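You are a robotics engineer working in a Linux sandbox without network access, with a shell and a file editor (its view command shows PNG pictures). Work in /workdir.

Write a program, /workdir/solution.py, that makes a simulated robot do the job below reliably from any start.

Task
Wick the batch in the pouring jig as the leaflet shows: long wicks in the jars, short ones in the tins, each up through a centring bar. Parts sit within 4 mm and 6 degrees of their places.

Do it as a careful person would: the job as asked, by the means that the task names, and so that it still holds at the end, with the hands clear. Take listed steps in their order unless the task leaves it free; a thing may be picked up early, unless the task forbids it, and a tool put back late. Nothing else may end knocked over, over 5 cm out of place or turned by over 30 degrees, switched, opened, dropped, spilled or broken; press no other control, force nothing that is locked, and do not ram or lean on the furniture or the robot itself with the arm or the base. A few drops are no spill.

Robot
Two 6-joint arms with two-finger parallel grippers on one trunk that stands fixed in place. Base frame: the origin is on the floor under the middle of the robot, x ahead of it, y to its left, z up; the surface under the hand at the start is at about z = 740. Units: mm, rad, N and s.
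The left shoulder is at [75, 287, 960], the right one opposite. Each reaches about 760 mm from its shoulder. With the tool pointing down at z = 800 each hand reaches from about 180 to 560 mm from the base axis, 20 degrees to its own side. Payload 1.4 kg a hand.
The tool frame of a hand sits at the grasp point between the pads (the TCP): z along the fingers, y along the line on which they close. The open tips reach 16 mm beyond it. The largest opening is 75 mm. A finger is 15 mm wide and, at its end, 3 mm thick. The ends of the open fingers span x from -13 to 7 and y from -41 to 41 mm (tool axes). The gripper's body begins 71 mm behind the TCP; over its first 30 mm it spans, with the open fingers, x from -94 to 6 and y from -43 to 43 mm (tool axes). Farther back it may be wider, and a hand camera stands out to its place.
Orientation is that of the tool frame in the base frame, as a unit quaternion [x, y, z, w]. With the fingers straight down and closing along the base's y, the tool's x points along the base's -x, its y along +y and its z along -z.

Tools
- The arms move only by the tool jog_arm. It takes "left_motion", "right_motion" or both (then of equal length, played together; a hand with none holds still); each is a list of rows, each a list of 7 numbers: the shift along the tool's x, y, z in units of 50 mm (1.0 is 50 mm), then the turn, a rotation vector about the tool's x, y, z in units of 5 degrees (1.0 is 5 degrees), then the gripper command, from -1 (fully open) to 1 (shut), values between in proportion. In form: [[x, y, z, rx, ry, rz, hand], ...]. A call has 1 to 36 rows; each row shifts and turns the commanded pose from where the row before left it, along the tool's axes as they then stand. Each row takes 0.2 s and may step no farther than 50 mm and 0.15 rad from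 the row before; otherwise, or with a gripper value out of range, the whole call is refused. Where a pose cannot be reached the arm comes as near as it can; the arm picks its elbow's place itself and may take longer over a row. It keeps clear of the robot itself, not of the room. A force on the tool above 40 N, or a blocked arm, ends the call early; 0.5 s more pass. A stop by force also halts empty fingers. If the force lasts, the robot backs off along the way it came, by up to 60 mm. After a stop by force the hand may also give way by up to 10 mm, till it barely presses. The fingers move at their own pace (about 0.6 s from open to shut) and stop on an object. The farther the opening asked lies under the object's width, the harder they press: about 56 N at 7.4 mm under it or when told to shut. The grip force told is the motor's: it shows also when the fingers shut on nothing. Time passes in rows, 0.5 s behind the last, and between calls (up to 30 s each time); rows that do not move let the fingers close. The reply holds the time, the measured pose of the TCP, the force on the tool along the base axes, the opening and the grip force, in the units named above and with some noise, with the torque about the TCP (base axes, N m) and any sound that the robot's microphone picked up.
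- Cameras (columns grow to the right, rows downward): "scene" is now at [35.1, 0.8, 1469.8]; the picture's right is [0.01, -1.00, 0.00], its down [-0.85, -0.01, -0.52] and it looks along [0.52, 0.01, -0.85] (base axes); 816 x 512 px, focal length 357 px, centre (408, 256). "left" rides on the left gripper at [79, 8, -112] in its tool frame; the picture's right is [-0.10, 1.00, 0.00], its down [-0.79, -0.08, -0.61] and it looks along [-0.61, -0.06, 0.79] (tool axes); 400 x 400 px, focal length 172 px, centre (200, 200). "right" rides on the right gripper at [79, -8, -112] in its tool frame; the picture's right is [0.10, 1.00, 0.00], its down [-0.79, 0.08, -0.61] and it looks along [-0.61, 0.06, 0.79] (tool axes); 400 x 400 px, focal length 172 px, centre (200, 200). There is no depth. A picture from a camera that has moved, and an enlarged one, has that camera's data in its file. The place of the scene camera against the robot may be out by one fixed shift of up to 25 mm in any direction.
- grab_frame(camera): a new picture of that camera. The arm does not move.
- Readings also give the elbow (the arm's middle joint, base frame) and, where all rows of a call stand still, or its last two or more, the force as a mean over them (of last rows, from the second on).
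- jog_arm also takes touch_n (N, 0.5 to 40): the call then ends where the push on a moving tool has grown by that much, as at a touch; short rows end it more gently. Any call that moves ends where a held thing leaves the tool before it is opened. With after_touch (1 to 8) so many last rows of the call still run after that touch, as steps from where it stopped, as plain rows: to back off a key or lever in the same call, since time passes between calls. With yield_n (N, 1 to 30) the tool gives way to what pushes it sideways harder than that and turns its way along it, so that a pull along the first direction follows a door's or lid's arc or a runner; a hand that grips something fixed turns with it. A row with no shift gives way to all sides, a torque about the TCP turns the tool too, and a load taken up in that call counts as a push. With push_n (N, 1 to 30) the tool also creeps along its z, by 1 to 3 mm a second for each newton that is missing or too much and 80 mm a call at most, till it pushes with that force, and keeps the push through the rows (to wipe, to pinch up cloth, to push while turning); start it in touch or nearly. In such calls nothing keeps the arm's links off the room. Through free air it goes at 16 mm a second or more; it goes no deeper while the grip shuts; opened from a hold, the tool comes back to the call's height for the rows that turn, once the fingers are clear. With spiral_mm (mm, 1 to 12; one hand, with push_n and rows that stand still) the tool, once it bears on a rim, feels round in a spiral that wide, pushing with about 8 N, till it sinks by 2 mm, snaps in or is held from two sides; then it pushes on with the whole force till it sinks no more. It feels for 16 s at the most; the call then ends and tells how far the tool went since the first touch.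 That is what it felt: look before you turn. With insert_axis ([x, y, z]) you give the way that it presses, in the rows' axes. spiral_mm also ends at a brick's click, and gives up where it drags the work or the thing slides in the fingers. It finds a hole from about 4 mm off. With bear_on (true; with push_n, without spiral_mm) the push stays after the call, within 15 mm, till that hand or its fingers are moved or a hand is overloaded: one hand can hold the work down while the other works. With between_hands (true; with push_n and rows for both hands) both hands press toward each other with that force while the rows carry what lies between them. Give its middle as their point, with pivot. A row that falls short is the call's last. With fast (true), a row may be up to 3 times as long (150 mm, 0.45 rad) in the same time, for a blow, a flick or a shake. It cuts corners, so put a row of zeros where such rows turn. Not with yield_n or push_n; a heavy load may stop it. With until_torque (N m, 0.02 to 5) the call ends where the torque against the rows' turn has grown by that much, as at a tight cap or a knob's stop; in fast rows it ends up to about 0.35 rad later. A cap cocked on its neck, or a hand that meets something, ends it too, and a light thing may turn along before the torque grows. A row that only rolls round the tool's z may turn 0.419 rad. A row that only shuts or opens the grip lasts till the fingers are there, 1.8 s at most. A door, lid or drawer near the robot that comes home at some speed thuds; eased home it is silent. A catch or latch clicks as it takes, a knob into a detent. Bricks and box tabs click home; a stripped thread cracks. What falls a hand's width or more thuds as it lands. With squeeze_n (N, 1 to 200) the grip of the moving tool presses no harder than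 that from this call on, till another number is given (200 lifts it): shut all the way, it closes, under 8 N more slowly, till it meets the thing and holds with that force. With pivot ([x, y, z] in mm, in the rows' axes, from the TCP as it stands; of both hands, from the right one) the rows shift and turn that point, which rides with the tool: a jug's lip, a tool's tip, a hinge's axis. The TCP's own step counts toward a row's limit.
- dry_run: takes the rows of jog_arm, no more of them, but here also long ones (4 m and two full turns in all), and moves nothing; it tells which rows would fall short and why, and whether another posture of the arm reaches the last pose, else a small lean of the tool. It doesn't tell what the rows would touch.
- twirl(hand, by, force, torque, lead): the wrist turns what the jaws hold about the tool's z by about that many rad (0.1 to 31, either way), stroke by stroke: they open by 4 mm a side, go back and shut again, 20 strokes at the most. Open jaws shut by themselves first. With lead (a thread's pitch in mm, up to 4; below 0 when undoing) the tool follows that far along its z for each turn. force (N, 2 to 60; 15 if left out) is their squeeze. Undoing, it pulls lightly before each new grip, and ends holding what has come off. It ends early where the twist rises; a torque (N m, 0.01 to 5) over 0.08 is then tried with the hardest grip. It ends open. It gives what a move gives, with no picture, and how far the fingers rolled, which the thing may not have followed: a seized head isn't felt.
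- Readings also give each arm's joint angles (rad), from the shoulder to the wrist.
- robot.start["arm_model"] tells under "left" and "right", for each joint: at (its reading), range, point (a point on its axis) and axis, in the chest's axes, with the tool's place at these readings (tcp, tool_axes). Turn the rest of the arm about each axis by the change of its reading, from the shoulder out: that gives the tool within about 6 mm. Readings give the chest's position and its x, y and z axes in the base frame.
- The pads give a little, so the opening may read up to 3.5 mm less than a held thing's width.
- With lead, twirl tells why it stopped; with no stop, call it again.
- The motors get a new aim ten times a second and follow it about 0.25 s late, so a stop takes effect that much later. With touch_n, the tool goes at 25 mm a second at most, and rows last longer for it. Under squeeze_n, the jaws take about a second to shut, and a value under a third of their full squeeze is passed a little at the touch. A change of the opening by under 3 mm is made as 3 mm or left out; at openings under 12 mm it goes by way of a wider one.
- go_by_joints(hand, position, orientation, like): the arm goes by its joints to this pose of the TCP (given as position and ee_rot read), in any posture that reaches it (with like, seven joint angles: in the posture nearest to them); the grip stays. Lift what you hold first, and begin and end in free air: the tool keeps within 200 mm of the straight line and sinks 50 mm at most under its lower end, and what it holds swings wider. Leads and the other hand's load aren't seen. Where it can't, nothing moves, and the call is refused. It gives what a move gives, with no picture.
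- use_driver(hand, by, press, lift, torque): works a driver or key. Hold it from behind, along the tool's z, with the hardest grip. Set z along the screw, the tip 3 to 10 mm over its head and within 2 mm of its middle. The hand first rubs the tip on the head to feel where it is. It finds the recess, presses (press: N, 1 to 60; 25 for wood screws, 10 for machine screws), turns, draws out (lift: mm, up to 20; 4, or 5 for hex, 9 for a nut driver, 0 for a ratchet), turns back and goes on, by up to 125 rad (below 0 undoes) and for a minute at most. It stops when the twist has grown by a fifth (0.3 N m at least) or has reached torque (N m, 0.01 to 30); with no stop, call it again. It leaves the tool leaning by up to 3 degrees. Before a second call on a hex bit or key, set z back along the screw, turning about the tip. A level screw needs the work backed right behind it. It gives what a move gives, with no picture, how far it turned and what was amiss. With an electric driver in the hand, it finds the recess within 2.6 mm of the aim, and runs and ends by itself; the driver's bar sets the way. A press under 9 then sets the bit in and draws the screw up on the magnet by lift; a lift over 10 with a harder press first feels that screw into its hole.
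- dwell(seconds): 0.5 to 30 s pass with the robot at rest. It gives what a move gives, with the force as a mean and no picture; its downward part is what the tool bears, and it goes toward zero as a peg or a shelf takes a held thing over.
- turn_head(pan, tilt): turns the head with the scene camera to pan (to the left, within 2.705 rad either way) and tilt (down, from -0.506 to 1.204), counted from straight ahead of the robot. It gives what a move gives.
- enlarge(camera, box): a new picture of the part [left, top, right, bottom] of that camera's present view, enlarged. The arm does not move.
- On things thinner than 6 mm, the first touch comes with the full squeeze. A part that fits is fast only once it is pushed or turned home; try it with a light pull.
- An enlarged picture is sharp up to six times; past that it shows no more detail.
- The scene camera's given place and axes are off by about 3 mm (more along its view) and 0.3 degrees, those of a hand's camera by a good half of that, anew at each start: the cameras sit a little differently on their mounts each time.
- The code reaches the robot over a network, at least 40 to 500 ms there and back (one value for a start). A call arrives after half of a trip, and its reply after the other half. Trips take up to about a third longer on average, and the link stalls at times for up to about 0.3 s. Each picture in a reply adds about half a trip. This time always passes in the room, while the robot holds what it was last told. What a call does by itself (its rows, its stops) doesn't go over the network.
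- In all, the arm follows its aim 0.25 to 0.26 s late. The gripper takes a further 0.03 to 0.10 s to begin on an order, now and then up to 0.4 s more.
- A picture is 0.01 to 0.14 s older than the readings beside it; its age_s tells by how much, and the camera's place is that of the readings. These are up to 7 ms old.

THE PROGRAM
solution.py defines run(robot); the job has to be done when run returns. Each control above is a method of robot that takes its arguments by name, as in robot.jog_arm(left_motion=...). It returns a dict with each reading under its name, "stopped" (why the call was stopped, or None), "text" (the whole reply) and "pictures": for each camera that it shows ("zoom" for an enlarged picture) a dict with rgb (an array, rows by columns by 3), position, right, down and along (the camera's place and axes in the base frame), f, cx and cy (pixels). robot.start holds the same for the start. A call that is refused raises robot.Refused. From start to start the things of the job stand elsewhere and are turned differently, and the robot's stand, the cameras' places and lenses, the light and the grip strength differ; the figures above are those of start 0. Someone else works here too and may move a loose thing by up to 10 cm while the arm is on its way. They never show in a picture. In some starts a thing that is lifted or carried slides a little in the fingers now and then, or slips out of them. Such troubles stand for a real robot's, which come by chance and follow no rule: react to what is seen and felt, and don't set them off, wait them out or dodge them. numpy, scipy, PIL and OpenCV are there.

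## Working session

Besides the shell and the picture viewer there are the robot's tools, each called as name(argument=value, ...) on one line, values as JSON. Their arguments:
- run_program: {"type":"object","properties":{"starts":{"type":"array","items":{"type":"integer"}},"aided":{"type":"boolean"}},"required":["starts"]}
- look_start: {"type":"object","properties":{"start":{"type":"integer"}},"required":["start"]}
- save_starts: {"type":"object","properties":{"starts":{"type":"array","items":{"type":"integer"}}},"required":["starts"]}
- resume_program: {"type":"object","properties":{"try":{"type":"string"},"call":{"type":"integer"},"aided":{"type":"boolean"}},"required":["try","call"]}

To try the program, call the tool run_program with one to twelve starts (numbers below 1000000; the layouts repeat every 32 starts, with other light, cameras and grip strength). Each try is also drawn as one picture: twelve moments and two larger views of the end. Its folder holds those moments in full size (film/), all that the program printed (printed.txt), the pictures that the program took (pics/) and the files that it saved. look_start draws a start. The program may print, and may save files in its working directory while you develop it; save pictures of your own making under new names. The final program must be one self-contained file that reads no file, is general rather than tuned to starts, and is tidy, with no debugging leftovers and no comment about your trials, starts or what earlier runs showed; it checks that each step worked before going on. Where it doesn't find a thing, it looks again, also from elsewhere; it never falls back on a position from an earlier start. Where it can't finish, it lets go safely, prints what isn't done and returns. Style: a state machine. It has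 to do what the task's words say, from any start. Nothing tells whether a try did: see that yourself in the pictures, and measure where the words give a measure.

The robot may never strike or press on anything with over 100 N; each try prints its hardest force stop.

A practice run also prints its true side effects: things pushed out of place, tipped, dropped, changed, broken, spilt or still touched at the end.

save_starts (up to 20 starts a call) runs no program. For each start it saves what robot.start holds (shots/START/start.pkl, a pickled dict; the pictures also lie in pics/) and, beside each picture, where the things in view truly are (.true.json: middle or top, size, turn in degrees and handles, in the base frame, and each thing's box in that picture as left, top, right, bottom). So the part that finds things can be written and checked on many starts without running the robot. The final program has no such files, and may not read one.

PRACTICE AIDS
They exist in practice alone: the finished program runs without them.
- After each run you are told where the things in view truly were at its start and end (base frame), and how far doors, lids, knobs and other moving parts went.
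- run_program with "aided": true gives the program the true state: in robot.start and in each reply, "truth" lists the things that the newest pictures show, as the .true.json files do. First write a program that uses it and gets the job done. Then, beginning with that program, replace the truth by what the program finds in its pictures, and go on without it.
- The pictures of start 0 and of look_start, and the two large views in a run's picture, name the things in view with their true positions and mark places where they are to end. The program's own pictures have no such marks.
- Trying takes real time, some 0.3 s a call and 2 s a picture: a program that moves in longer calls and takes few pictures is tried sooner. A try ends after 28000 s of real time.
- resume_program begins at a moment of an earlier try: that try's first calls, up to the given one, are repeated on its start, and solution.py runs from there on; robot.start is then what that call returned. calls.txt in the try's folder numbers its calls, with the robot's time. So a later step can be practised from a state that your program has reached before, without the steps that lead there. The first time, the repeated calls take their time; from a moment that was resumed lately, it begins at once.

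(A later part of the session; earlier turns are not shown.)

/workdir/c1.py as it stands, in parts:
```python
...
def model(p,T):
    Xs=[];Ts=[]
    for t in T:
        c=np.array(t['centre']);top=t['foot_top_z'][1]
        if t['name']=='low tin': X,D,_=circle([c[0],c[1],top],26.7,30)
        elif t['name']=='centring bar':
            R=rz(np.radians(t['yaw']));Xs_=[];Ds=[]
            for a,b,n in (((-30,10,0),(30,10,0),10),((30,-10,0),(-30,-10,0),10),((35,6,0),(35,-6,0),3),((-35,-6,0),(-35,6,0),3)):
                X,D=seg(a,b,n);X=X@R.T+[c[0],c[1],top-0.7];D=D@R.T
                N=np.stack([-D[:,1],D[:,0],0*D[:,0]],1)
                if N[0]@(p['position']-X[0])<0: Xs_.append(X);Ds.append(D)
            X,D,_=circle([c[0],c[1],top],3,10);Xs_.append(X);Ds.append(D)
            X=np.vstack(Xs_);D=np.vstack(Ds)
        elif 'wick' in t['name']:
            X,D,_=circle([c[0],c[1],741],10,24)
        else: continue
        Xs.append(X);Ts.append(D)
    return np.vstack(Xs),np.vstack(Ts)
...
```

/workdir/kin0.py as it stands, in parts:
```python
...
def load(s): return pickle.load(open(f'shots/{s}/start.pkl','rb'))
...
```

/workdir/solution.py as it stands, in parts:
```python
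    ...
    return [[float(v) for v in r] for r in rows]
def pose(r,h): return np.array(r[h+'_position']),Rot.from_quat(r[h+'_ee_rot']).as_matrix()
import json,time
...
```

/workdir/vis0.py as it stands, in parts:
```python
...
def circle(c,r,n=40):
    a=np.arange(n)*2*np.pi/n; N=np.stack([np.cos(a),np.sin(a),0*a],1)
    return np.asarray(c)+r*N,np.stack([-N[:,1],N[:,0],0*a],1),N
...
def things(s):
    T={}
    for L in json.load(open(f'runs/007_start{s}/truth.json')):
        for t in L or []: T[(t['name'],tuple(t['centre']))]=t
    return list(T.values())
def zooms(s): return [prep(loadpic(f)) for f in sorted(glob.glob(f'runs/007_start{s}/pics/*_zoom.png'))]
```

```bash
mkdir -p /workdir/src && cd /workdir && cat > src/10_geometry.py <<'E'
"""Wick a batch of candles in the pouring jig.

Tins go into pockets 2 and 4 and jars into 1, 3 and 5; then come the short wicks, the long
wicks, and the centring bars, first on the tins and then on the jars.

The head camera finds the things. Each hand camera then fits edge models of the jig and the
parts, which tells where the hand really is and how a part sits in it. Units: mm and rad.
"""
import functools
import itertools

import cv2
import numpy as np
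from scipy.spatial import ConvexHull
from scipy.spatial.transform import Rotation

# --------------------------------------------------------------------------------------
# The things of the job. Each has its origin in the middle of its foot, with z up.
# --------------------------------------------------------------------------------------

TABLE = 740.0
JIG, JAR, TIN, LONG_WICK, SHORT_WICK, BAR = 'jig', 'jar', 'tin', 'long wick', 'short wick', 'bar'
VESSELS = (JAR, TIN)
WICKS = (LONG_WICK, SHORT_WICK)
COUNT = {JAR: 3, TIN: 2, LONG_WICK: 3, SHORT_WICK: 2, BAR: 5}
HEIGHT = {JIG: 20.0, JAR: 68.0, TIN: 40.0, LONG_WICK: 98.0, SHORT_WICK: 70.0, BAR: 16.0}
HALF = {JIG: (45.0, 205.0), BAR: (35.0, 10.0)}
FLOOR = {JAR: 3.0, TIN: 1.0}
PITCH, POCKET_DEPTH, POCKET_RADIUS, POCKET_MOUTH = 80.0, 8.0, 27.7, 29.7
VESSEL_RADIUS, DISC_RADIUS, STEM_RADIUS, LUG = 27.0, 10.0, 1.6, 6.0
UP = np.array([0.0, 0.0, 1.0])


def turn(axis, angle):
    """The rotation about the axis 'x', 'y' or 'z'."""
    c, s = np.cos(angle), np.sin(angle)
    i, j = {'x': (1, 2), 'y': (2, 0), 'z': (0, 1)}[axis]
    matrix = np.eye(3)
    matrix[i, i], matrix[i, j], matrix[j, i], matrix[j, j] = c, -s, s, c
    return matrix


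def frame(position=(0, 0, 0), rotation=None):
    pose = np.eye(4)
    pose[:3, 3] = position
    if rotation is not None:
        pose[:3, :3] = rotation
    return pose


def inverse(pose):
    return frame(-pose[:3, 3] @ pose[:3, :3], pose[:3, :3].T)


def carry(pose, points):
    return np.asarray(points, float) @ pose[:3, :3].T + pose[:3, 3]


def nudge(pose, step):
    """The pose shifted by step[:3] and turned about its own origin by step[3:]."""
    spin = cv2.Rodrigues(np.asarray(step[3:], float))[0]
    return frame(pose[:3, 3] + step[:3], spin @ pose[:3, :3])


def step_between(start, end):
    """The step that nudges one pose into the other."""
    spin = Rotation.from_matrix(end[:3, :3] @ start[:3, :3].T)
    return np.r_[end[:3, 3] - start[:3, 3], spin.as_rotvec()]


def shifted(pose, shift):
    return frame(pose[:3, 3] + shift, pose[:3, :3])


def heading(pose):
    return np.arctan2(pose[1, 0], pose[0, 0])


def wrap(angle, period=2 * np.pi):
    return (angle + period / 2) % period - period / 2


def unit(vectors):
    return vectors / (np.linalg.norm(vectors, axis=-1, keepdims=True) + 1e-12)


def grid(*axes):
    return np.stack(np.meshgrid(*axes, indexing='ij'), -1).reshape(-1, len(axes)).astype(float)


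def compass(count):
    """Level unit vectors, evenly spread."""
    angle = (np.arange(count) + 0.5) * 2 * np.pi / count
    return np.stack([np.cos(angle), np.sin(angle), np.zeros(count)], 1)


def faces(corners):
    """The planes (normal, offset) of the convex solid round these corners."""
    return np.unique(ConvexHull(corners).equations.round(4), axis=0)


def blocked(eye, points, planes):
    """Which points a convex solid hides from the eye."""
    at_eye = planes[:, :3] @ eye + planes[:, 3]
    slope = (points - eye) @ planes[:, :3].T
    cut = -at_eye / np.where(np.abs(slope) < 1e-9, 1e-9, slope)
    enter = np.where(slope < 0, cut, 0.0).max(1)
    leave = np.where(slope >= 0, cut, 1.0).min(1)
    return enter < leave


@functools.lru_cache(None)
def solid(kind):
    """A convex stand-in for the thing, for what it hides."""
    top = HEIGHT[kind]
    if kind in HALF:
        (x, y), bottom = HALF[kind], LUG if kind == BAR else 0.0
        return faces(grid([-x - 0.5, x + 0.5], [-y - 0.5, y + 0.5], [bottom, top - 0.1]))
    rim = compass(16) * (VESSEL_RADIUS + 1.0 if kind in VESSELS else STEM_RADIUS + 1.0)
    return faces(np.vstack([rim, rim + top * UP]))


class Thing:
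    """The jig or a part, where it is believed to be."""

    def __init__(self, kind, pose):
        self.kind, self.pose = kind, pose

    @property
    def position(self):
        return self.pose[:3, 3]

    @property
    def top(self):
        return carry(self.pose, HEIGHT[self.kind] * UP)


def standing(kind, xy, yaw=0.0):
    return Thing(kind, frame([xy[0], xy[1], TABLE], turn('z', yaw)))


E
cat > src/20_vision.py <<'E'
# --------------------------------------------------------------------------------------
# Pictures, and edge models fitted to them
# --------------------------------------------------------------------------------------

STEP, YELLOW, RIDGE = range(3)
YELLOWNESS = unit(np.array([0.5, 0.5, -1.0]))
FAINT = 0.06


class View:
    """A picture and enlarged parts of it, pasted into one."""

    def __init__(self, pictures):
        pictures = sorted(pictures, key=lambda picture: picture['f'])
        sharpest = pictures[-1]
        axes = np.stack([sharpest[name] for name in ('right', 'down', 'along')], 1)
        self.pose = frame(sharpest['position'], Rotation.from_matrix(axes).as_matrix())
        self.f = sharpest['f']
        boxes = np.array([np.r_[-p['cx'], -p['cy'], np.array(p['rgb'].shape[1::-1]) - (p['cx'], p['cy'])]
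                          * self.f / p['f'] for p in pictures])
        self.centre = -boxes[:, :2].min(0)
        size = tuple((boxes[:, 2:].max(0) + self.centre).astype(int))
        rgb = np.zeros((size[1], size[0], 3), np.uint8)
        self.grain = np.zeros(size[::-1], np.float32)
        for picture, box in zip(pictures, boxes + np.tile(self.centre, 2)):
            scale = self.f / picture['f']
            warp = np.c_[scale * np.eye(2), box[:2] + scale / 2 - 0.5]
            cv2.warpAffine(np.ascontiguousarray(picture['rgb'], np.uint8), warp, size, rgb,
                           cv2.INTER_CUBIC, cv2.BORDER_TRANSPARENT)
            left, top, right, bottom = np.round(box + scale * np.array([3, 3, -3, -3])).astype(int)
            self.grain[top:bottom, left:right] = scale
        self.tone = cv2.GaussianBlur(np.log(rgb.astype(np.float32) + 12), (0, 0), 0.7)
        self.screens = []

    @property
    def eye(self):
        return self.pose[:3, 3]

    def depth(self, points):
        return (points - self.eye) @ self.pose[:3, 2]

    def project(self, points):
        local = (points - self.eye) @ self.pose[:3, :3]
        return self.centre + self.f * local[..., :2] / np.maximum(local[..., 2:], 1.0)

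    def sample(self, pixels, image=None):
        image = self.tone if image is None else image
        flat = pixels.reshape(-1, 2)
        padded = np.zeros((len(flat) // 1024 + 1, 1024, 2), np.float32)
        padded.reshape(-1, 2)[:len(flat)] = np.clip(flat - 0.5, -9, 9999)
        found = cv2.remap(image, padded, None, cv2.INTER_LINEAR, borderMode=cv2.BORDER_REPLICATE)
        return found.reshape(-1, *image.shape[2:])[:len(flat)].reshape(*pixels.shape[:-1], *image.shape[2:])

    def shows(self, points, others=()):
        """Which points lie in the picture with neither the gripper nor these things before them."""
        seen = (self.depth(points) > 30) & (self.sample(self.project(points), self.grain) > 0.9)
        screens = [(self.pose @ pose, planes) for pose, planes in self.screens]
        for pose, planes in screens + [(thing.pose, solid(thing.kind)) for thing in others]:
            back = inverse(pose)
            seen[seen] = ~blocked(carry(back, self.eye), carry(back, points[seen]), planes)
        return seen


def line(start, end, count, outward, style=STEP):
    """Edge marks, one a row: point, direction, outward side, style."""
    start, end = np.array(start, float), np.array(end, float)
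    points = start + (np.arange(count)[:, None] + 0.5) / count * (end - start)
    return np.c_[points, np.tile(np.r_[unit(end - start), outward, style], (count, 1))]


def ring(centre, radius, count, eye=None, facing=(-2, 2)):
    """Edge marks on a level circle, where its outward side faces the eye by so much."""
    out = compass(count)
    points = np.array(centre, float) + radius * out
    marks = np.c_[points, np.cross(UP, out), out, np.full(count, STEP)]
    if eye is None:
        return marks
    toward = (out * unit((eye - points) * [1, 1, 0])).sum(1)
    return marks[(toward > facing[0]) & (toward < facing[1])]


def box_edges(low, high, eye, spacing, style, inset, creases=False):
    """Edge marks on a box's outline, and with creases also between the faces in view."""
    corners, marks = np.array([low, high], float), []
    for along in range(3):
        i, j = (axis for axis in range(3) if axis != along)
        for a, b in itertools.product((0, 1), repeat=2):
            lit = [(eye[axis] - corners[side, axis]) * (2 * side - 1) > 0 for axis, side in ((i, a), (j, b))]
            if sum(lit) == 1 or (creases and all(lit)):
                ends, outward = corners.copy(), np.zeros(3)
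                ends[:, i], ends[:, j] = corners[a, i], corners[b, j]
                ends[:, along] += inset, -inset
                outward[i], outward[j] = 2 * a - 1, 2 * b - 1
                count = int((ends[1, along] - ends[0, along]) / spacing)
                if count > 0:
                    marks.append(line(*ends, count, unit(outward), style))
    return np.vstack(marks)


def jig_edges(eye):
    (x, y), top = HALF[JIG], HEIGHT[JIG]
    marks = [box_edges((-x, -y, 0), (x, y, top), eye, 6, STEP, 9, creases=True)]
    for offset in PITCH * np.arange(-2, 3):
        marks += [ring((0, offset, top), POCKET_MOUTH, 36, eye, (0.5, 2)),
                  ring((0, offset, top - 2), POCKET_RADIUS, 36, eye, (-2, -0.5)),
                  ring((0, offset, top - POCKET_DEPTH), POCKET_RADIUS, 36, eye, (-2, -0.5))]
    return np.vstack(marks)


def vessel_edges(kind, eye):
    top, radius = HEIGHT[kind], VESSEL_RADIUS
    marks = [ring(top * UP, radius - 0.4, 60)] if kind == TIN else \
        [ring(top * UP, radius, 60), ring(top * UP, radius - 3, 40)]
    away = np.hypot(*eye[:2])
    if away > radius + 5:
        marks.append(ring(0.5 * UP, radius, 48, eye, (0.1, 2)))
        for side in (-1, 1):
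            out = turn('z', side * np.arccos(radius / away)) @ (eye * [1, 1, 0]) / away
            marks.append(line(radius * out + 3 * UP, radius * out + (top - 3) * UP, int(top / 4), out))
    return np.vstack(marks)


def wick_edges(kind, eye):
    top, toward = HEIGHT[kind], unit(eye * [1, 1, 0])
    across = np.cross(UP, toward)
    tip = line(top * UP - 0.3 * across, top * UP + 0.3 * across, 3, UP)
    return np.vstack([ring(0.7 * UP, DISC_RADIUS, 32, eye, (-0.95, 2)), tip,
                      line(14 * UP, (top - 3) * UP, int(top / 2.5), across, RIDGE)])


def bar_edges(eye):
    (x, y), top = HALF[BAR], HEIGHT[BAR]
    marks = box_edges((-x, -y, LUG), (x, y, top), eye, 2.0, YELLOW, 2.5)
    over_lug = (marks[:, 2] < LUG + 0.1) & (np.abs(marks[:, 0]) > 23)
    return np.vstack([marks[~over_lug], ring((top - 0.5) * UP, 2.7, 10)])


def edges(view, thing, others=()):
    """The thing's edge marks that the view should show, in the base frame."""
    eye, kind = carry(inverse(thing.pose), view.eye), thing.kind
    marks = (jig_edges(eye) if kind == JIG else bar_edges(eye) if kind == BAR else
             vessel_edges(kind, eye) if kind in VESSELS else wick_edges(kind, eye))
    marks[:, :9] = (marks[:, :9].reshape(-1, 3) @ thing.pose[:3, :3].T).reshape(-1, 9)
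    marks[:, :3] += thing.position
    return marks[view.shows(marks[:, :3], [other for other in others if other is not thing])]


class Probe:
    """Edge marks as they lie in a view, with the means to feel for the edges there."""

    def __init__(self, view, marks):
        self.view, self.points, self.style = view, marks[:, :3], marks[:, 9]
        self.pixels = view.project(self.points)
        self.along = unit(view.project(self.points + 0.1 * marks[:, 3:6]) - self.pixels)
        self.across = self.along[:, ::-1] * [-1, 1]
        outward = view.project(self.points + 0.1 * marks[:, 6:9]) - self.pixels
        self.across *= np.where((self.across * outward).sum(1) < 0, -1, 1)[:, None]
        self.scale = view.f / view.depth(self.points)
        self.grain = np.maximum(view.sample(self.pixels, view.grain), 0.3 * self.scale)

    def strength(self, pixels, blur=0.0):
        """How much each of these pixels (..., marks, 2) looks like its mark's edge."""
        ridge = self.style == RIDGE
        gap = np.maximum(self.grain, blur * self.scale) + ridge * 1.2 * STEM_RADIUS * self.scale
        inner, outer = (self.view.sample(pixels + side * gap[:, None] * self.across) for side in (-1, 1))
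        found = np.linalg.norm(inner - outer, axis=-1)
        yellow = self.style == YELLOW
        found[..., yellow] = np.maximum((inner - outer)[..., yellow, :] @ YELLOWNESS, 0)
        if ridge.any():
            spread = (0.6 * STEM_RADIUS * self.scale[:, None] * self.across)[ridge]
            middle = sum(self.view.sample(pixels[..., ridge, :] + side * spread) for side in (-1, 0, 1)) / 3
            both = ((middle - inner[..., ridge, :]) * (middle - outer[..., ridge, :])).sum(-1)
            found[..., ridge] = np.sqrt(np.maximum(both, 0))
        return found

    def seek(self, reach):
        """How far (mm) across each mark the likeliest edge within reach lies, and its strength."""
        reach = np.maximum(reach * self.scale, 2.0 * self.grain)
        share = np.linspace(-1, 1, 25)
        pixels = self.pixels + (share[:, None] * reach)[..., None] * self.across
        found = sum(self.strength(pixels + side * self.grain[:, None] * self.along) for side in (-1, 0, 1)) / 3
        peak = (found[1:-1] >= found[:-2]) & (found[1:-1] > found[2:])
        best = (found[1:-1] * peak * np.exp(-share[1:-1, None] ** 2)).argmax(0)
        column = np.arange(len(best))
        before, at, after = (found[best + k, column] for k in range(3))
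        fine = np.clip(0.5 * (before - after) / np.minimum(before - 2 * at + after, -1e-6), -0.5, 0.5)
        return (share[best + 1] + fine / 12) * reach / self.scale, at * peak[best, column]

    def sway(self, about):
        """How far (mm) each mark moves across itself for a small step of its body about a point."""
        axes = self.view.pose[:3, :3]
        slant = (self.across * (self.pixels - self.view.centre)).sum(1) / self.view.f
        push = self.across @ axes[:, :2].T - slant[:, None] * axes[:, 2]
        return np.c_[push, np.cross(self.points - about, push)]

    def score(self, steps, about, blur):
        """How well the marks lie on edges after each of these steps of their body."""
        spins = Rotation.from_rotvec(steps[:, 3:]).as_matrix()
        scores = []
        for part in np.array_split(np.arange(len(steps)), len(steps) // 500 + 1):
            points = (self.points - about) @ spins[part].transpose(0, 2, 1) + about + steps[part, None, :3]
            found = self.strength(self.view.project(points), blur)
            scores.append((found / (found + 0.25)).mean(1))
        return np.concatenate(scores)


def match(view, thing, others=()):
    """The share of the thing's edges that are where they should be, and how many are in view."""
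    marks = edges(view, thing, others)
    if len(marks) < 8:
        return 0.0, len(marks)
    probe = Probe(view, marks)
    offset, strength = probe.seek(2.0)
    near = np.abs(offset) < 0.5 + 0.5 * probe.grain / probe.scale
    return float(np.mean(near & (strength > FAINT))), len(marks)


def fit(view, beliefs, others=(), doubt=None, about=None, reaches=(3, 2, 1.5, 1.2)):
    """Move things, and with a doubt the camera too, till their edges lie on those in the view.

    beliefs maps each thing to the covariance of a step of it; doubt is that of the camera's
    step about a point. Gives the camera's step and what doubt is left of it.
    """
    things = list(beliefs)
    about = view.eye.copy() if about is None else about
    pivot, starts = frame(about), [thing.pose for thing in things]
    mount = inverse(pivot) @ view.pose
    prior = np.zeros((len(things) * 6 + 6,) * 2)
    for k, covariance in enumerate([np.zeros((6, 6)) if doubt is None else doubt, *beliefs.values()]):
        prior[6 * k:6 * k + 6, 6 * k:6 * k + 6] = np.linalg.inv(covariance + 1e-10 * np.eye(6))
    steps, normal = np.zeros(len(prior)), prior
    for reach in reaches:
        slopes, gaps, noises = [np.zeros((0, len(prior)))], [[]], [[]]
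        for k, thing in enumerate(things, 1):
            marks = edges(view, thing, others)
            if len(marks) < 8:
                continue
            probe = Probe(view, marks)
            offset, strength = probe.seek(reach)
            slope = np.zeros((len(marks), len(prior)))
            slope[:, :6], slope[:, 6 * k:6 * k + 6] = -probe.sway(about), probe.sway(thing.position)
            found = strength > FAINT
            slopes.append(slope[found])
            gaps.append((offset + slope @ steps)[found])
            noises.append((0.25 + 0.3 * probe.grain / probe.scale)[found])
        slope, gap, noise = np.vstack(slopes), np.concatenate(gaps), np.concatenate(noises)
        for slack in (reach, reach / 2, reach / 4):
            weight = 0.15 / noise ** 2 / (1 + ((gap - slope @ steps) / np.maximum(noise, slack)) ** 2)
            normal = prior + slope.T @ (weight[:, None] * slope)
            steps = np.linalg.solve(normal, slope.T @ (weight * gap))
        view.pose = nudge(pivot, steps[:6]) @ mount
        for k, thing in enumerate(things, 1):
            thing.pose = nudge(starts[k - 1], steps[6 * k:6 * k + 6])
    return steps[:6], np.linalg.inv(normal)[:6, :6]


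def spread(*sizes):
    """The covariance of a step with these standard deviations, in mm and in degrees."""
    return np.diag(np.r_[sizes[:3], np.radians(sizes[3:])] ** 2)


def on_table(kind, size):
    """The covariance of a thing that stands upright somewhere near its believed place."""
    return spread(size, size, 0, 0, 0, 2 * size if kind in HALF else 0)


def catch(view, thing, others, steps, blur=1.5):
    """Move the thing by the one of these steps that lays its edges best."""
    marks = edges(view, thing, others)
    if len(marks) >= 8:
        scores = Probe(view, marks).score(steps, thing.position, blur)
        thing.pose = nudge(thing.pose, steps[scores.argmax()])


def level_steps(kind, reach):
    shifts = np.arange(-reach, reach + 0.1, 1.5)
    return grid(shifts, shifts, [0], [0], [0], np.radians([-8, -4, 0, 4, 8]) if kind == BAR else [0])


E
cat > build.sh <<'E'
#!/bin/bash
# build.sh            -> core.py (module for offline use)
# build.sh clean      -> also solution.py = core.py
# build.sh FILE...    -> also solution.py = core.py + FILEs
cd /workdir; cat src/[0-9]*.py > core.py
if [ "$1" = clean ]; then cp core.py solution.py; elif [ -n "$1" ]; then cat core.py "$@" > solution.py; fi
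E
chmod +x build.sh; ./build.sh
cat > dev.py <<'E'
from core import *
import json,glob,pickle,time,sys,os
from PIL import Image
np.set_printoptions(precision=2,suppress=True,linewidth=200)
NAME={'amber jar':JAR,'low tin':TIN,'long wick':LONG_WICK,'short wick':SHORT_WICK,'centring bar':BAR}
def loadpic(f):
    f=f[:-4] if f.endswith('.png') else f
    p=json.load(open(f+'.json'))
    for k in ('position','right','down','along'): p[k]=np.array(p[k])
    p['rgb']=np.array(Image.open(f+'.png').convert('RGB')); return p
def rgb(v): return np.clip(np.exp(v.tone)-12,0,255).astype(np.uint8)
def overlay(v,things,scale=1,im=None,col=(0,255,0)):
    if im is None: im=cv2.resize(rgb(v),None,fx=scale,fy=scale,interpolation=cv2.INTER_CUBIC)
    for t in things:
        for u in v.project(edges(v,t,things)[:,:3])*scale: cv2.circle(im,(int(u[0]),int(u[1])),1,col,-1)
    return im
def crop(v,things,t,half=60,size=400,marks=True):
    c=(t.position+t.top)/2;u=v.project(c);h=half*v.f/v.depth(c);s=size/(2*h)
    A=np.array([[s,0,-s*(u[0]-h-.5)-.5],[0,s,-s*(u[1]-h-.5)-.5]]);im=cv2.warpAffine(rgb(v),A,(size,size),flags=cv2.INTER_CUBIC)
    if marks:
        for th in things:
            for w in (v.project(edges(v,th,things)[:,:3])-u+h)*s:
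                if 0<=w[0]<size and 0<=w[1]<size: im[int(w[1]),int(w[0])]=(0,255,0) if th is t else (255,0,255);im[max(int(w[1])-1,0),int(w[0])]=im[int(w[1]),int(w[0])]
    return im
def label(im,s): cv2.putText(im,str(s),(3,14),cv2.FONT_HERSHEY_SIMPLEX,.45,(255,255,255),1);return im
def save(f,ims,cols):
    h=max(i.shape[0] for i in ims);w=max(i.shape[1] for i in ims);cols=min(cols,len(ims))
    W=np.zeros((h*((len(ims)+cols-1)//cols),w*cols,3),np.uint8)
    for k,i in enumerate(ims): W[k//cols*h:k//cols*h+i.shape[0],k%cols*w:k%cols*w+i.shape[1]]=i
    Image.fromarray(W).save(f)
def truth007(s):
    T={}
    for L in json.load(open(f'runs/007_start{s}/truth.json')):
        for t in L or []: T[(t['name'],tuple(t['centre']))]=t
    return [standing(NAME[t['name']],t['centre'],np.radians(t['yaw'])) for t in T.values() if t['name'] in NAME]
def head007(s): return View([loadpic(f) for f in sorted(glob.glob(f'runs/007_start{s}/pics/*_zoom.png'))])
E
python3 -c "
from dev import *
v=head007(9);print(v.tone.shape,v.f)
for s in range(12): print(s,len(truth007(s)),end='; ')
"
```

```text
(1148, 1830, 3) 1370.4
0 15; 1 15; 2 15; 3 15; 4 15; 5 15; 6 15; 7 15; 8 15; 9 15; 10 15; 11 15; 
```

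```bash
cd /workdir && cat > src/30_find.py <<'E'
# --------------------------------------------------------------------------------------
# Finding things anywhere on the table
# --------------------------------------------------------------------------------------

AREA_LOW, AREA_HIGH = np.array([130.0, -680.0]), np.array([860.0, 620.0])


def warmth(tone):
    return tone[..., 0] - tone[..., 2]


def is_yellow(tone):
    return (tone @ YELLOWNESS > 0.55) & (tone[..., 0] - tone[..., 1] < 0.33)


def plan_view(view, height, mm):
    """The view as from straight above, true to scale at this height over the table."""
    axes = view.pose[:3, :3]
    plane = np.c_[[0, mm, 0], [mm, 0, 0], np.r_[AREA_LOW, TABLE + height] - view.eye]
    lens = np.array([[view.f, 0, view.centre[0] - 0.5], [0, view.f, view.centre[1] - 0.5], [0, 0, 1]])
    size = tuple(((AREA_HIGH - AREA_LOW) / mm).astype(int)[::-1])
    return cv2.warpPerspective(view.tone, lens @ axes.T @ plane, size,
                               flags=cv2.INTER_LINEAR | cv2.WARP_INVERSE_MAP, borderMode=cv2.BORDER_REPLICATE)


def kernel_grid(reach, mm):
    steps = np.arange(-int(reach / mm), int(reach / mm) + 1) * mm
    return np.meshgrid(steps, steps, indexing='ij')


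def peaks(response, least, apart, most):
    """The highest separate peaks, as (row, column)."""
    top = cv2.dilate(response, np.ones((apart, apart), np.uint8))
    cells = np.argwhere((response == top) & (response > least))
    return cells[np.argsort(-response[tuple(cells.T)])[:most]]


def oblongs(mask, half, yaws, mm, least, most):
    """Places and turns at which an oblong of this size fills the mask."""
    x, y = kernel_grid(np.hypot(*half) + 10, mm)
    responses = []
    for yaw in yaws:
        c, s = np.cos(yaw), np.sin(yaw)
        outside = np.maximum(np.abs(c * x + s * y) - half[0], np.abs(c * y - s * x) - half[1])
        inner, border = outside < 0, (outside > 3) & (outside < 9)
        kernel = inner / inner.sum() - 0.5 * border / border.sum()
        responses.append(cv2.filter2D(mask.astype(np.float32), -1, kernel))
    which = np.argmax(responses, 0)
    return [(AREA_LOW + cell * mm, yaws[which[tuple(cell)]])
            for cell in peaks(np.max(responses, 0), least, int(24 / mm), most)]


def circles(view, height, radius, most):
    """Places of level circles at this height over the table."""
    flat = cv2.GaussianBlur(plan_view(view, height, 1.0), (0, 0), 0.8)
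    gx, gy = cv2.Sobel(flat, -1, 0, 1) / 8, cv2.Sobel(flat, -1, 1, 0) / 8
    xx, yy, xy = (gx * gx).sum(2), (gy * gy).sum(2), (gx * gy).sum(2)
    size = np.sqrt(xx + yy) + 1e-6
    weight = 1 / (size * (size + 0.03))
    x, y = kernel_grid(radius + 3, 1.0)
    band = np.exp(-0.5 * (np.hypot(x, y) - radius) ** 2)
    double = 2 * np.arctan2(y, x)
    response = (cv2.filter2D(weight * (xx - yy), -1, band * np.cos(double) / band.sum())
                + cv2.filter2D(weight * 2 * xy, -1, band * np.sin(double) / band.sum()))
    return [AREA_LOW + cell for cell in peaks(response, 0.12, 9, most)]


def find_jig(view):
    """The jig in a head view. Its known size also sets the view's camera right."""
    flat = plan_view(view, HEIGHT[JIG], 3.0)
    wood = (warmth(flat) > 0.2) & ~is_yellow(flat)
    for xy, yaw in oblongs(wood, HALF[JIG], np.radians(np.arange(-30, 31, 2)), 3.0, 0.4, 1):
        jig, given = standing(JIG, xy, yaw), view.pose
        rises = np.arange(-30, 31, 3)[:, None] * unit(jig.top - view.eye)
        steps = np.vstack([level_steps(JIG, 9) + np.r_[rise, 0, 0, 0] for rise in rises])
        catch(view, jig, [], steps, blur=2.0)
        view.pose = shifted(given, (TABLE - jig.position[2]) * UP)
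        jig.pose[2, 3] = TABLE
        fit(view, {jig: on_table(JIG, 20)}, doubt=spread(0, 0, 10, 0.25, 0.25, 0.25), reaches=(5, 3, 2, 1.5, 1.2, 1.2))
        if match(view, jig)[0] > 0.5:
            return jig
        view.pose = given
    return None


def footprint_gap(one, other):
    """Roughly how far apart two things stand (below 0 where they would overlap)."""
    if one.kind in HALF:
        rim = grid(*(np.linspace(-half, half, int(half / 4) + 2) for half in HALF[one.kind]), [0])
    else:
        rim = compass(16) * (VESSEL_RADIUS if one.kind in VESSELS else DISC_RADIUS)
    local = carry(inverse(other.pose) @ one.pose, rim)[:, :2]
    if other.kind in HALF:
        return (np.abs(local) - HALF[other.kind]).max(1).min()
    return np.hypot(*local.T).min() - (VESSEL_RADIUS if other.kind in VESSELS else DISC_RADIUS)


def stem_share(view, wick, others, low, high):
    """The share of the stem between these heights that the view shows; None if it is hidden."""
    across = np.cross(UP, unit(view.eye - wick.position))
    marks = line(carry(wick.pose, low * UP), carry(wick.pose, high * UP), 16, across, RIDGE)
    marks = marks[view.shows(marks[:, :3], [other for other in others if other is not wick])]
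    if len(marks) < 5:
        return None
    offset, strength = Probe(view, marks).seek(2.5)
    return float(np.mean((np.abs(offset) < 1.0) & (strength > FAINT)))


def right_colour(view, thing, others):
    """Whether a vessel's mouth is amber or bare metal, as its kind asks."""
    if thing.kind not in VESSELS:
        return True
    points = carry(thing.pose, np.vstack([compass(12) * r for r in (8, 19)]) + HEIGHT[thing.kind] * UP)
    points = points[view.shows(points, [other for other in others if other is not thing])]
    warm = warmth(view.sample(view.project(points)))
    return len(points) < 4 or (np.median(warm) > 0.3 if thing.kind == JAR else abs(np.median(warm)) < 0.35)


def sighting(view, thing, others):
    """How sure (0 to 1) the view makes it that the thing is there; None if it is hidden."""
    share, count = match(view, thing, others)
    if count < (40 if thing.kind in VESSELS else 20):
        return None
    if thing.kind in WICKS:
        stem = stem_share(view, thing, others, 14, HEIGHT[thing.kind] - 4)
        share = min(share, 1.0 if stem is None else stem)
    return share * right_colour(view, thing, others)


SURE = 0.55


def find_parts(view, known):
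    """The parts that stand on the table in this view, apart from the known things."""
    bars = oblongs(is_yellow(plan_view(view, 13, 1.5)), HALF[BAR], np.radians(np.arange(0, 180, 7.5)), 1.5, 0.25, 12)
    rounds = [[standing(JAR, xy) for xy in circles(view, HEIGHT[JAR], VESSEL_RADIUS - 1, 20)]
              + [standing(TIN, xy) for xy in circles(view, HEIGHT[TIN], VESSEL_RADIUS - 0.5, 20)],
              [standing(BAR, xy, yaw) for xy, yaw in bars],
              [standing(SHORT_WICK, xy) for xy in circles(view, 0.7, DISC_RADIUS, 60)]]
    found = []
    for guesses in rounds:
        rated = []
        for thing in guesses:
            others = known + found
            if all(footprint_gap(thing, other) > -8 for other in others) and right_colour(view, thing, others):
                catch(view, thing, others, level_steps(thing.kind, 6 if thing.kind == BAR else 3))
                fit(view, {thing: on_table(thing.kind, 4)}, others, reaches=(2, 1.5))
                rated.append((sighting(view, thing, others) or 0.0, thing))
        for _, thing in sorted(rated, key=lambda entry: -entry[0]):
            others = known + found
            if all(footprint_gap(thing, other) > -3 for other in others) \
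                    and (sighting(view, thing, others) or 0.0) > SURE:
                found.append(thing)
    for wick in found:
        if wick.kind in WICKS and (stem_share(view, wick, known + found, 74, 94) or 0.0) > 0.6:
            wick.kind = LONG_WICK
    return found


E
./build.sh; cat > t1.py <<'E'
from dev import *
import core
for s in map(int,sys.argv[1:]):
    t0=time.time();v=head007(s);p0=v.pose.copy();jig=find_jig(v)
    if jig is None: print(s,'no jig');continue
    t1=time.time();F=find_parts(v,[jig]);t2=time.time();T=truth007(s)
    jt=np.array([385+50*round((jig.position[0]-385)/50),20+50*round((jig.position[1]-20)/50),740]);M=frame(jt)@inverse(jig.pose)
    print(s,'jig',jig.position-jt,round(np.degrees(heading(jig.pose)),2),match(v,jig,F),'cam',step_between(p0,v.pose)*np.r_[1,1,1,57,57,57],'t %.1f %.1f'%(t1-t0,t2-t1),len(F))
    E=[];S={}
    for f in F:
        p=carry(M,f.position);t=min(T,key=lambda t:np.linalg.norm(t.position-p));e=p-t.position;sc=sighting(v,f,F+[jig])
        if np.linalg.norm(e)>3 or t.kind!=f.kind: print('   BAD',f.kind,t.kind,p,e,sc)
        else: E.append(e[:2]);T.remove(t);S.setdefault(f.kind,[]).append(round(sc or 0,2))
    print('   err',np.mean(E,0),np.std(E,0),S,'MISSED',[(t.kind,t.position) for t in T])
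    pickle.dump((v.pose,jig,F),open(f'v/head{s}.pkl','wb'))
E
python3 t1.py 0 1 2 3 4 5 6 7 8 9 10 11
```

```text
0 jig [-6.85 -4.72  0.  ] -0.26 (0.9949494949494949, 396) cam [ -0.    -0.   -10.67  -0.02  -0.18   0.  ] t 1.1 2.1 16Traceback (most recent call last):
  File "/workdir/t1.py", line 11, in <module>
    p=carry(M,f.position);t=min(T,key=lambda t:np.linalg.norm(t.position-p));e=p-t.position;sc=sighting(v,f,F+[jig])
                            ~~~^^^^^^^^^^^^^^^^^^^^^^^^^^^^^^^^^^^^^^^^^^^^^
ValueError: min() iterable argument is empty
```

```bash
cd /workdir && sed -i 's/t=min(T,key=lambda t:np.linalg.norm(t.position-p))/t=min(T+[jig],key=lambda t:np.linalg.norm(t.position-p))/' t1.py && python3 t1.py 0 1 2 3 4 5 6 7 8 9 10 11 | sed 's/\([0-9]\.[0-9][0-9]\)[0-9]*/\1/g'
```

```text
0 jig [-6.85 -4.72  0.  ] -0.26 (0.99, 396) cam [ -0.    -0.   -10.67  -0.02  -0.18   0.  ] t 0.8 2.1 16
   BAD short wick jig [ 838.63 -109.95  740.  ] [ 360.49 -125.23    0.  ] 0.61
   err [-0.79  0.11] [0.88 0.5 ] {'jar': [np.float64(0.94), np.float64(0.83), np.float64(0.82)], 'tin': [np.float64(0.82), np.float64(0.77)], 'bar': [0.97, 0.93, 0.92, 0.89, 0.89], 'short wick': [1.0, 1.0], 'long wick': [1.0, 1.0, 1.0]} MISSED []
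1 jig [-10.52   9.32   0.  ] -0.17 (0.99, 402) cam [ -0.    -0.   -19.02  -0.12  -0.1    0.  ] t 0.5 2.1 18
   BAD bar long wick [ 721.39 -217.07  740.  ] [158.39  90.93   0.  ] 0.61
   BAD short wick jig [841.8  -95.39 740.  ] [417.32 -74.71   0.  ] 0.66
   BAD short wick jig [ 827.56 -134.91  740.  ] [ 403.08 -114.24    0.  ] 0.56
   err [-0.51  0.03] [0.68 0.58] {'jar': [np.float64(0.93), np.float64(0.89), np.float64(0.88)], 'tin': [np.float64(0.9), np.float64(0.85)], 'bar': [0.97, 0.97, 0.95, 0.95, 0.77], 'short wick': [1.0, 1.0], 'long wick': [1.0, 1.0, 1.0]} MISSED []
2 jig [-9.45 -6.55  0.  ] -0.08 (0.99, 392) cam [ -0.    -0.   -21.79   0.03  -0.2   -0.  ] t 0.8 2.0 17
   BAD short wick jig [800.9    8.53 740.  ] [425.35  -4.93   0.  ] 0.67
   BAD short wick jig [773.5 -74.6 740. ] [397.95 -88.05   0.  ] 0.56
   err [-0.33  0.07] [0.93 0.46] {'jar': [np.float64(0.94), np.float64(0.94), np.float64(0.92)], 'tin': [np.float64(0.86), np.float64(0.85)], 'bar': [0.95, 0.93, 0.87, 0.78, 0.65], 'short wick': [1.0, 1.0], 'long wick': [1.0, 1.0, 1.0]} MISSED []
3 jig [4.29 4.73 0.  ] 0.07 (0.97, 404) cam [ 0.   -0.   -6.33  0.04 -0.13  0.  ] t 0.8 2.4 16
   BAD short wick jig [819.43  48.44 740.  ] [380.14 -76.29   0.  ] 0.6
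   err [-0.68 -0.31] [0.85 0.52] {'tin': [np.float64(0.86), np.float64(0.73)], 'jar': [np.float64(0.82), np.float64(0.81), np.float64(0.79)], 'bar': [0.96, 0.95, 0.92, 0.91, 0.91], 'short wick': [1.0, 1.0], 'long wick': [1.0, 0.99, 0.99]} MISSED []
4 jig [17.19 -7.41 -0.  ] 0.15 (0.99, 401) cam [ -0.    -0.   -11.19   0.02  -0.11   0.  ] t 0.9 2.0 16
   BAD short wick jig [751.38  72.34 740.  ] [349.19  59.75   0.  ] 0.65
   BAD short wick jig [713.17 -37.3  740.  ] [310.98 -49.89   0.  ] 0.56
   err [-0.45 -0.1 ] [0.65 0.4 ] {'jar': [np.float64(0.92), np.float64(0.88), np.float64(0.85)], 'tin': [np.float64(0.85), np.float64(0.82)], 'bar': [0.97, 0.97, 0.97, 0.95], 'long wick': [1.0, 1.0, 1.0], 'short wick': [1.0, 1.0]} MISSED [('bar', array([ 240., -163.,  740.]))]
5 jig [-10.38  -7.02   0.  ] -0.16 (1.0, 404) cam [ -0.     0.   -16.27   0.06  -0.15  -0.  ] t 0.8 2.2 16
   BAD short wick jig [836.34 152.03 740.  ] [411.73  39.05   0.  ] 0.56
   err [-0.64 -0.15] [0.62 0.4 ] {'jar': [np.float64(0.88), np.float64(0.88), np.float64(0.87)], 'tin': [np.float64(0.83), np.float64(0.66)], 'bar': [0.97, 0.97, 0.96, 0.95, 0.95], 'short wick': [1.0, 0.97], 'long wick': [1.0, 1.0, 0.99]} MISSED []
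6 jig [ 9.46 10.79  0.  ] 0.14 (0.99, 398) cam [ 0.   -0.   -8.99  0.06 -0.1   0.  ] t 0.6 2.1 16
   BAD bar long wick [711.86  11.69 740.  ] [183.86 138.69   0.  ] 0.61
   err [-0.65 -0.27] [0.77 0.38] {'tin': [np.float64(0.9), np.float64(0.84)], 'jar': [np.float64(0.88), np.float64(0.84), np.float64(0.77)], 'bar': [0.97, 0.97, 0.95, 0.95, 0.88], 'short wick': [1.0, 1.0], 'long wick': [1.0, 1.0, 1.0]} MISSED []
7 jig [8.94 4.28 0.  ] -0.19 (0.97, 403) cam [-0.    0.   -8.98 -0.09 -0.25  0.  ] t 0.6 2.1 20
   BAD bar short wick [678.7  -76.52 740.  ] [ 206.7  -180.52    0.  ] 0.62
   BAD short wick jig [781.98  42.03 740.  ] [388.03 -32.25   0.  ] 0.66
   BAD long wick jig [ 648.23 -501.38  740.  ] [ 254.29 -575.67    0.  ] 0.61
   BAD short wick jig [796.2   85.26 740.  ] [402.26  10.97   0.  ] 0.61
   BAD short wick jig [751.7  -66.54 740.  ] [ 357.75 -140.82    0.  ] 0.56
   err [-0.78 -0.29] [0.63 0.6 ] {'jar': [np.float64(0.84), np.float64(0.81), np.float64(0.66)], 'tin': [np.float64(0.83), np.float64(0.77)], 'bar': [0.92, 0.91, 0.91, 0.87, 0.79], 'short wick': [1.0, 0.88], 'long wick': [1.0, 1.0, 1.0]} MISSED []
8 jig [-8.36 -1.64  0.  ] -0.23 (0.99, 398) cam [ -0.    -0.   -15.62  -0.01  -0.12   0.  ] t 0.5 2.1 20
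   BAD bar bar [716.71  51.37 740.  ] [147.71 134.37   0.  ] 0.66
   BAD short wick jig [ 715.02 -543.85  740.  ] [ 288.39 -612.2     0.  ] 0.63
   BAD short wick jig [791.97  29.93 740.  ] [365.34 -38.43   0.  ] 0.6
   BAD short wick jig [ 345.58 -439.06  740.  ] [ -81.06 -507.42   -0.  ] 0.6
   BAD short wick jig [824.44 141.87 740.  ] [397.81  73.51   0.  ] 0.56
   err [-0.62 -0.26] [0.58 0.37] {'jar': [np.float64(0.85), np.float64(0.81), np.float64(0.78)], 'tin': [np.float64(0.85), np.float64(0.84)], 'bar': [0.95, 0.95, 0.92, 0.85, 0.64], 'short wick': [1.0, 1.0], 'long wick': [1.0, 1.0, 1.0]} MISSED []
9 jig [15.28  1.28  0.  ] 0.04 (0.99, 403) cam [ -0.    -0.   -13.83  -0.03  -0.16  -0.  ] t 0.7 1.8 19
   BAD short wick jig [797.2   30.37 740.  ] [396.92 109.09   0.  ] 0.7
   BAD short wick jig [774.28 -54.03 740.  ] [374.    24.69   0.  ] 0.65
   BAD short wick jig [788.4  -11.77 740.  ] [388.13  66.95   0.  ] 0.64
   BAD short wick jig [549.73  31.66 740.  ] [149.46 110.38   0.  ] 0.62
   BAD short wick bar [ 439.26 -475.41  740.  ] [224.26 -17.41   0.  ] 0.61
   err [-0.39  0.  ] [0.66 0.56] {'jar': [np.float64(0.88), np.float64(0.86), np.float64(0.85)], 'tin': [np.float64(0.82), np.float64(0.82)], 'bar': [0.97, 0.97, 0.95, 0.95], 'short wick': [1.0, 0.92], 'long wick': [0.94, 1.0, 1.0]} MISSED [('bar', array([ 215., -458.,  740.]))]
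10 jig [ 6.2  -8.32  0.  ] -0.02 (1.0, 388) cam [ -0.     0.   -18.75  -0.04  -0.25   0.  ] t 0.7 2.4 17
   BAD short wick jig [788.43  86.5  740.  ] [397.22 -25.18   0.  ] 0.71
   BAD short wick jig [759.83 -24.38 740.  ] [ 368.62 -136.07    0.  ] 0.58
   err [-0.49 -0.16] [0.69 0.54] {'jar': [np.float64(0.95), np.float64(0.88), np.float64(0.88)], 'tin': [np.float64(0.91), np.float64(0.89)], 'bar': [0.95, 0.93, 0.76, 0.68, 0.68], 'short wick': [1.0, 1.0], 'long wick': [1.0, 1.0, 1.0]} MISSED []
11 jig [-7.06 11.93  0.  ] -0.16 (1.0, 402) cam [ -0.    -0.   -13.47   0.    -0.32   0.  ] t 0.8 1.9 18
   BAD bar long wick [732.72  17.57 740.  ] [263.72 179.57   0.  ] 0.59
   BAD short wick jig [832.42 145.91 740.  ] [404.48  13.98   0.  ] 0.66
   BAD short wick jig [807.59  50.12 740.  ] [379.65 -81.82   0.  ] 0.56
   err [-0.64 -0.33] [0.58 0.56] {'jar': [np.float64(0.87), np.float64(0.8), np.float64(0.82)], 'tin': [np.float64(0.83), np.float64(0.79)], 'bar': [0.96, 0.95, 0.95, 0.93, 0.91], 'short wick': [1.0, 1.0], 'long wick': [1.0, 1.0, 1.0]} MISSED []
```

```bash
cd /workdir && cat > t2.py <<'E'
from dev import *
ims=[]
for s in map(int,sys.argv[1:]):
    v=head007(s);v.pose,jig,F=pickle.load(open(f'v/head{s}.pkl','rb'))
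    ims.append(label(overlay(v,F+[jig],.55),s))
save('v/m.png',ims,2)
E
python3 t2.py 4 8 10 2
```

```text
(no output)
```

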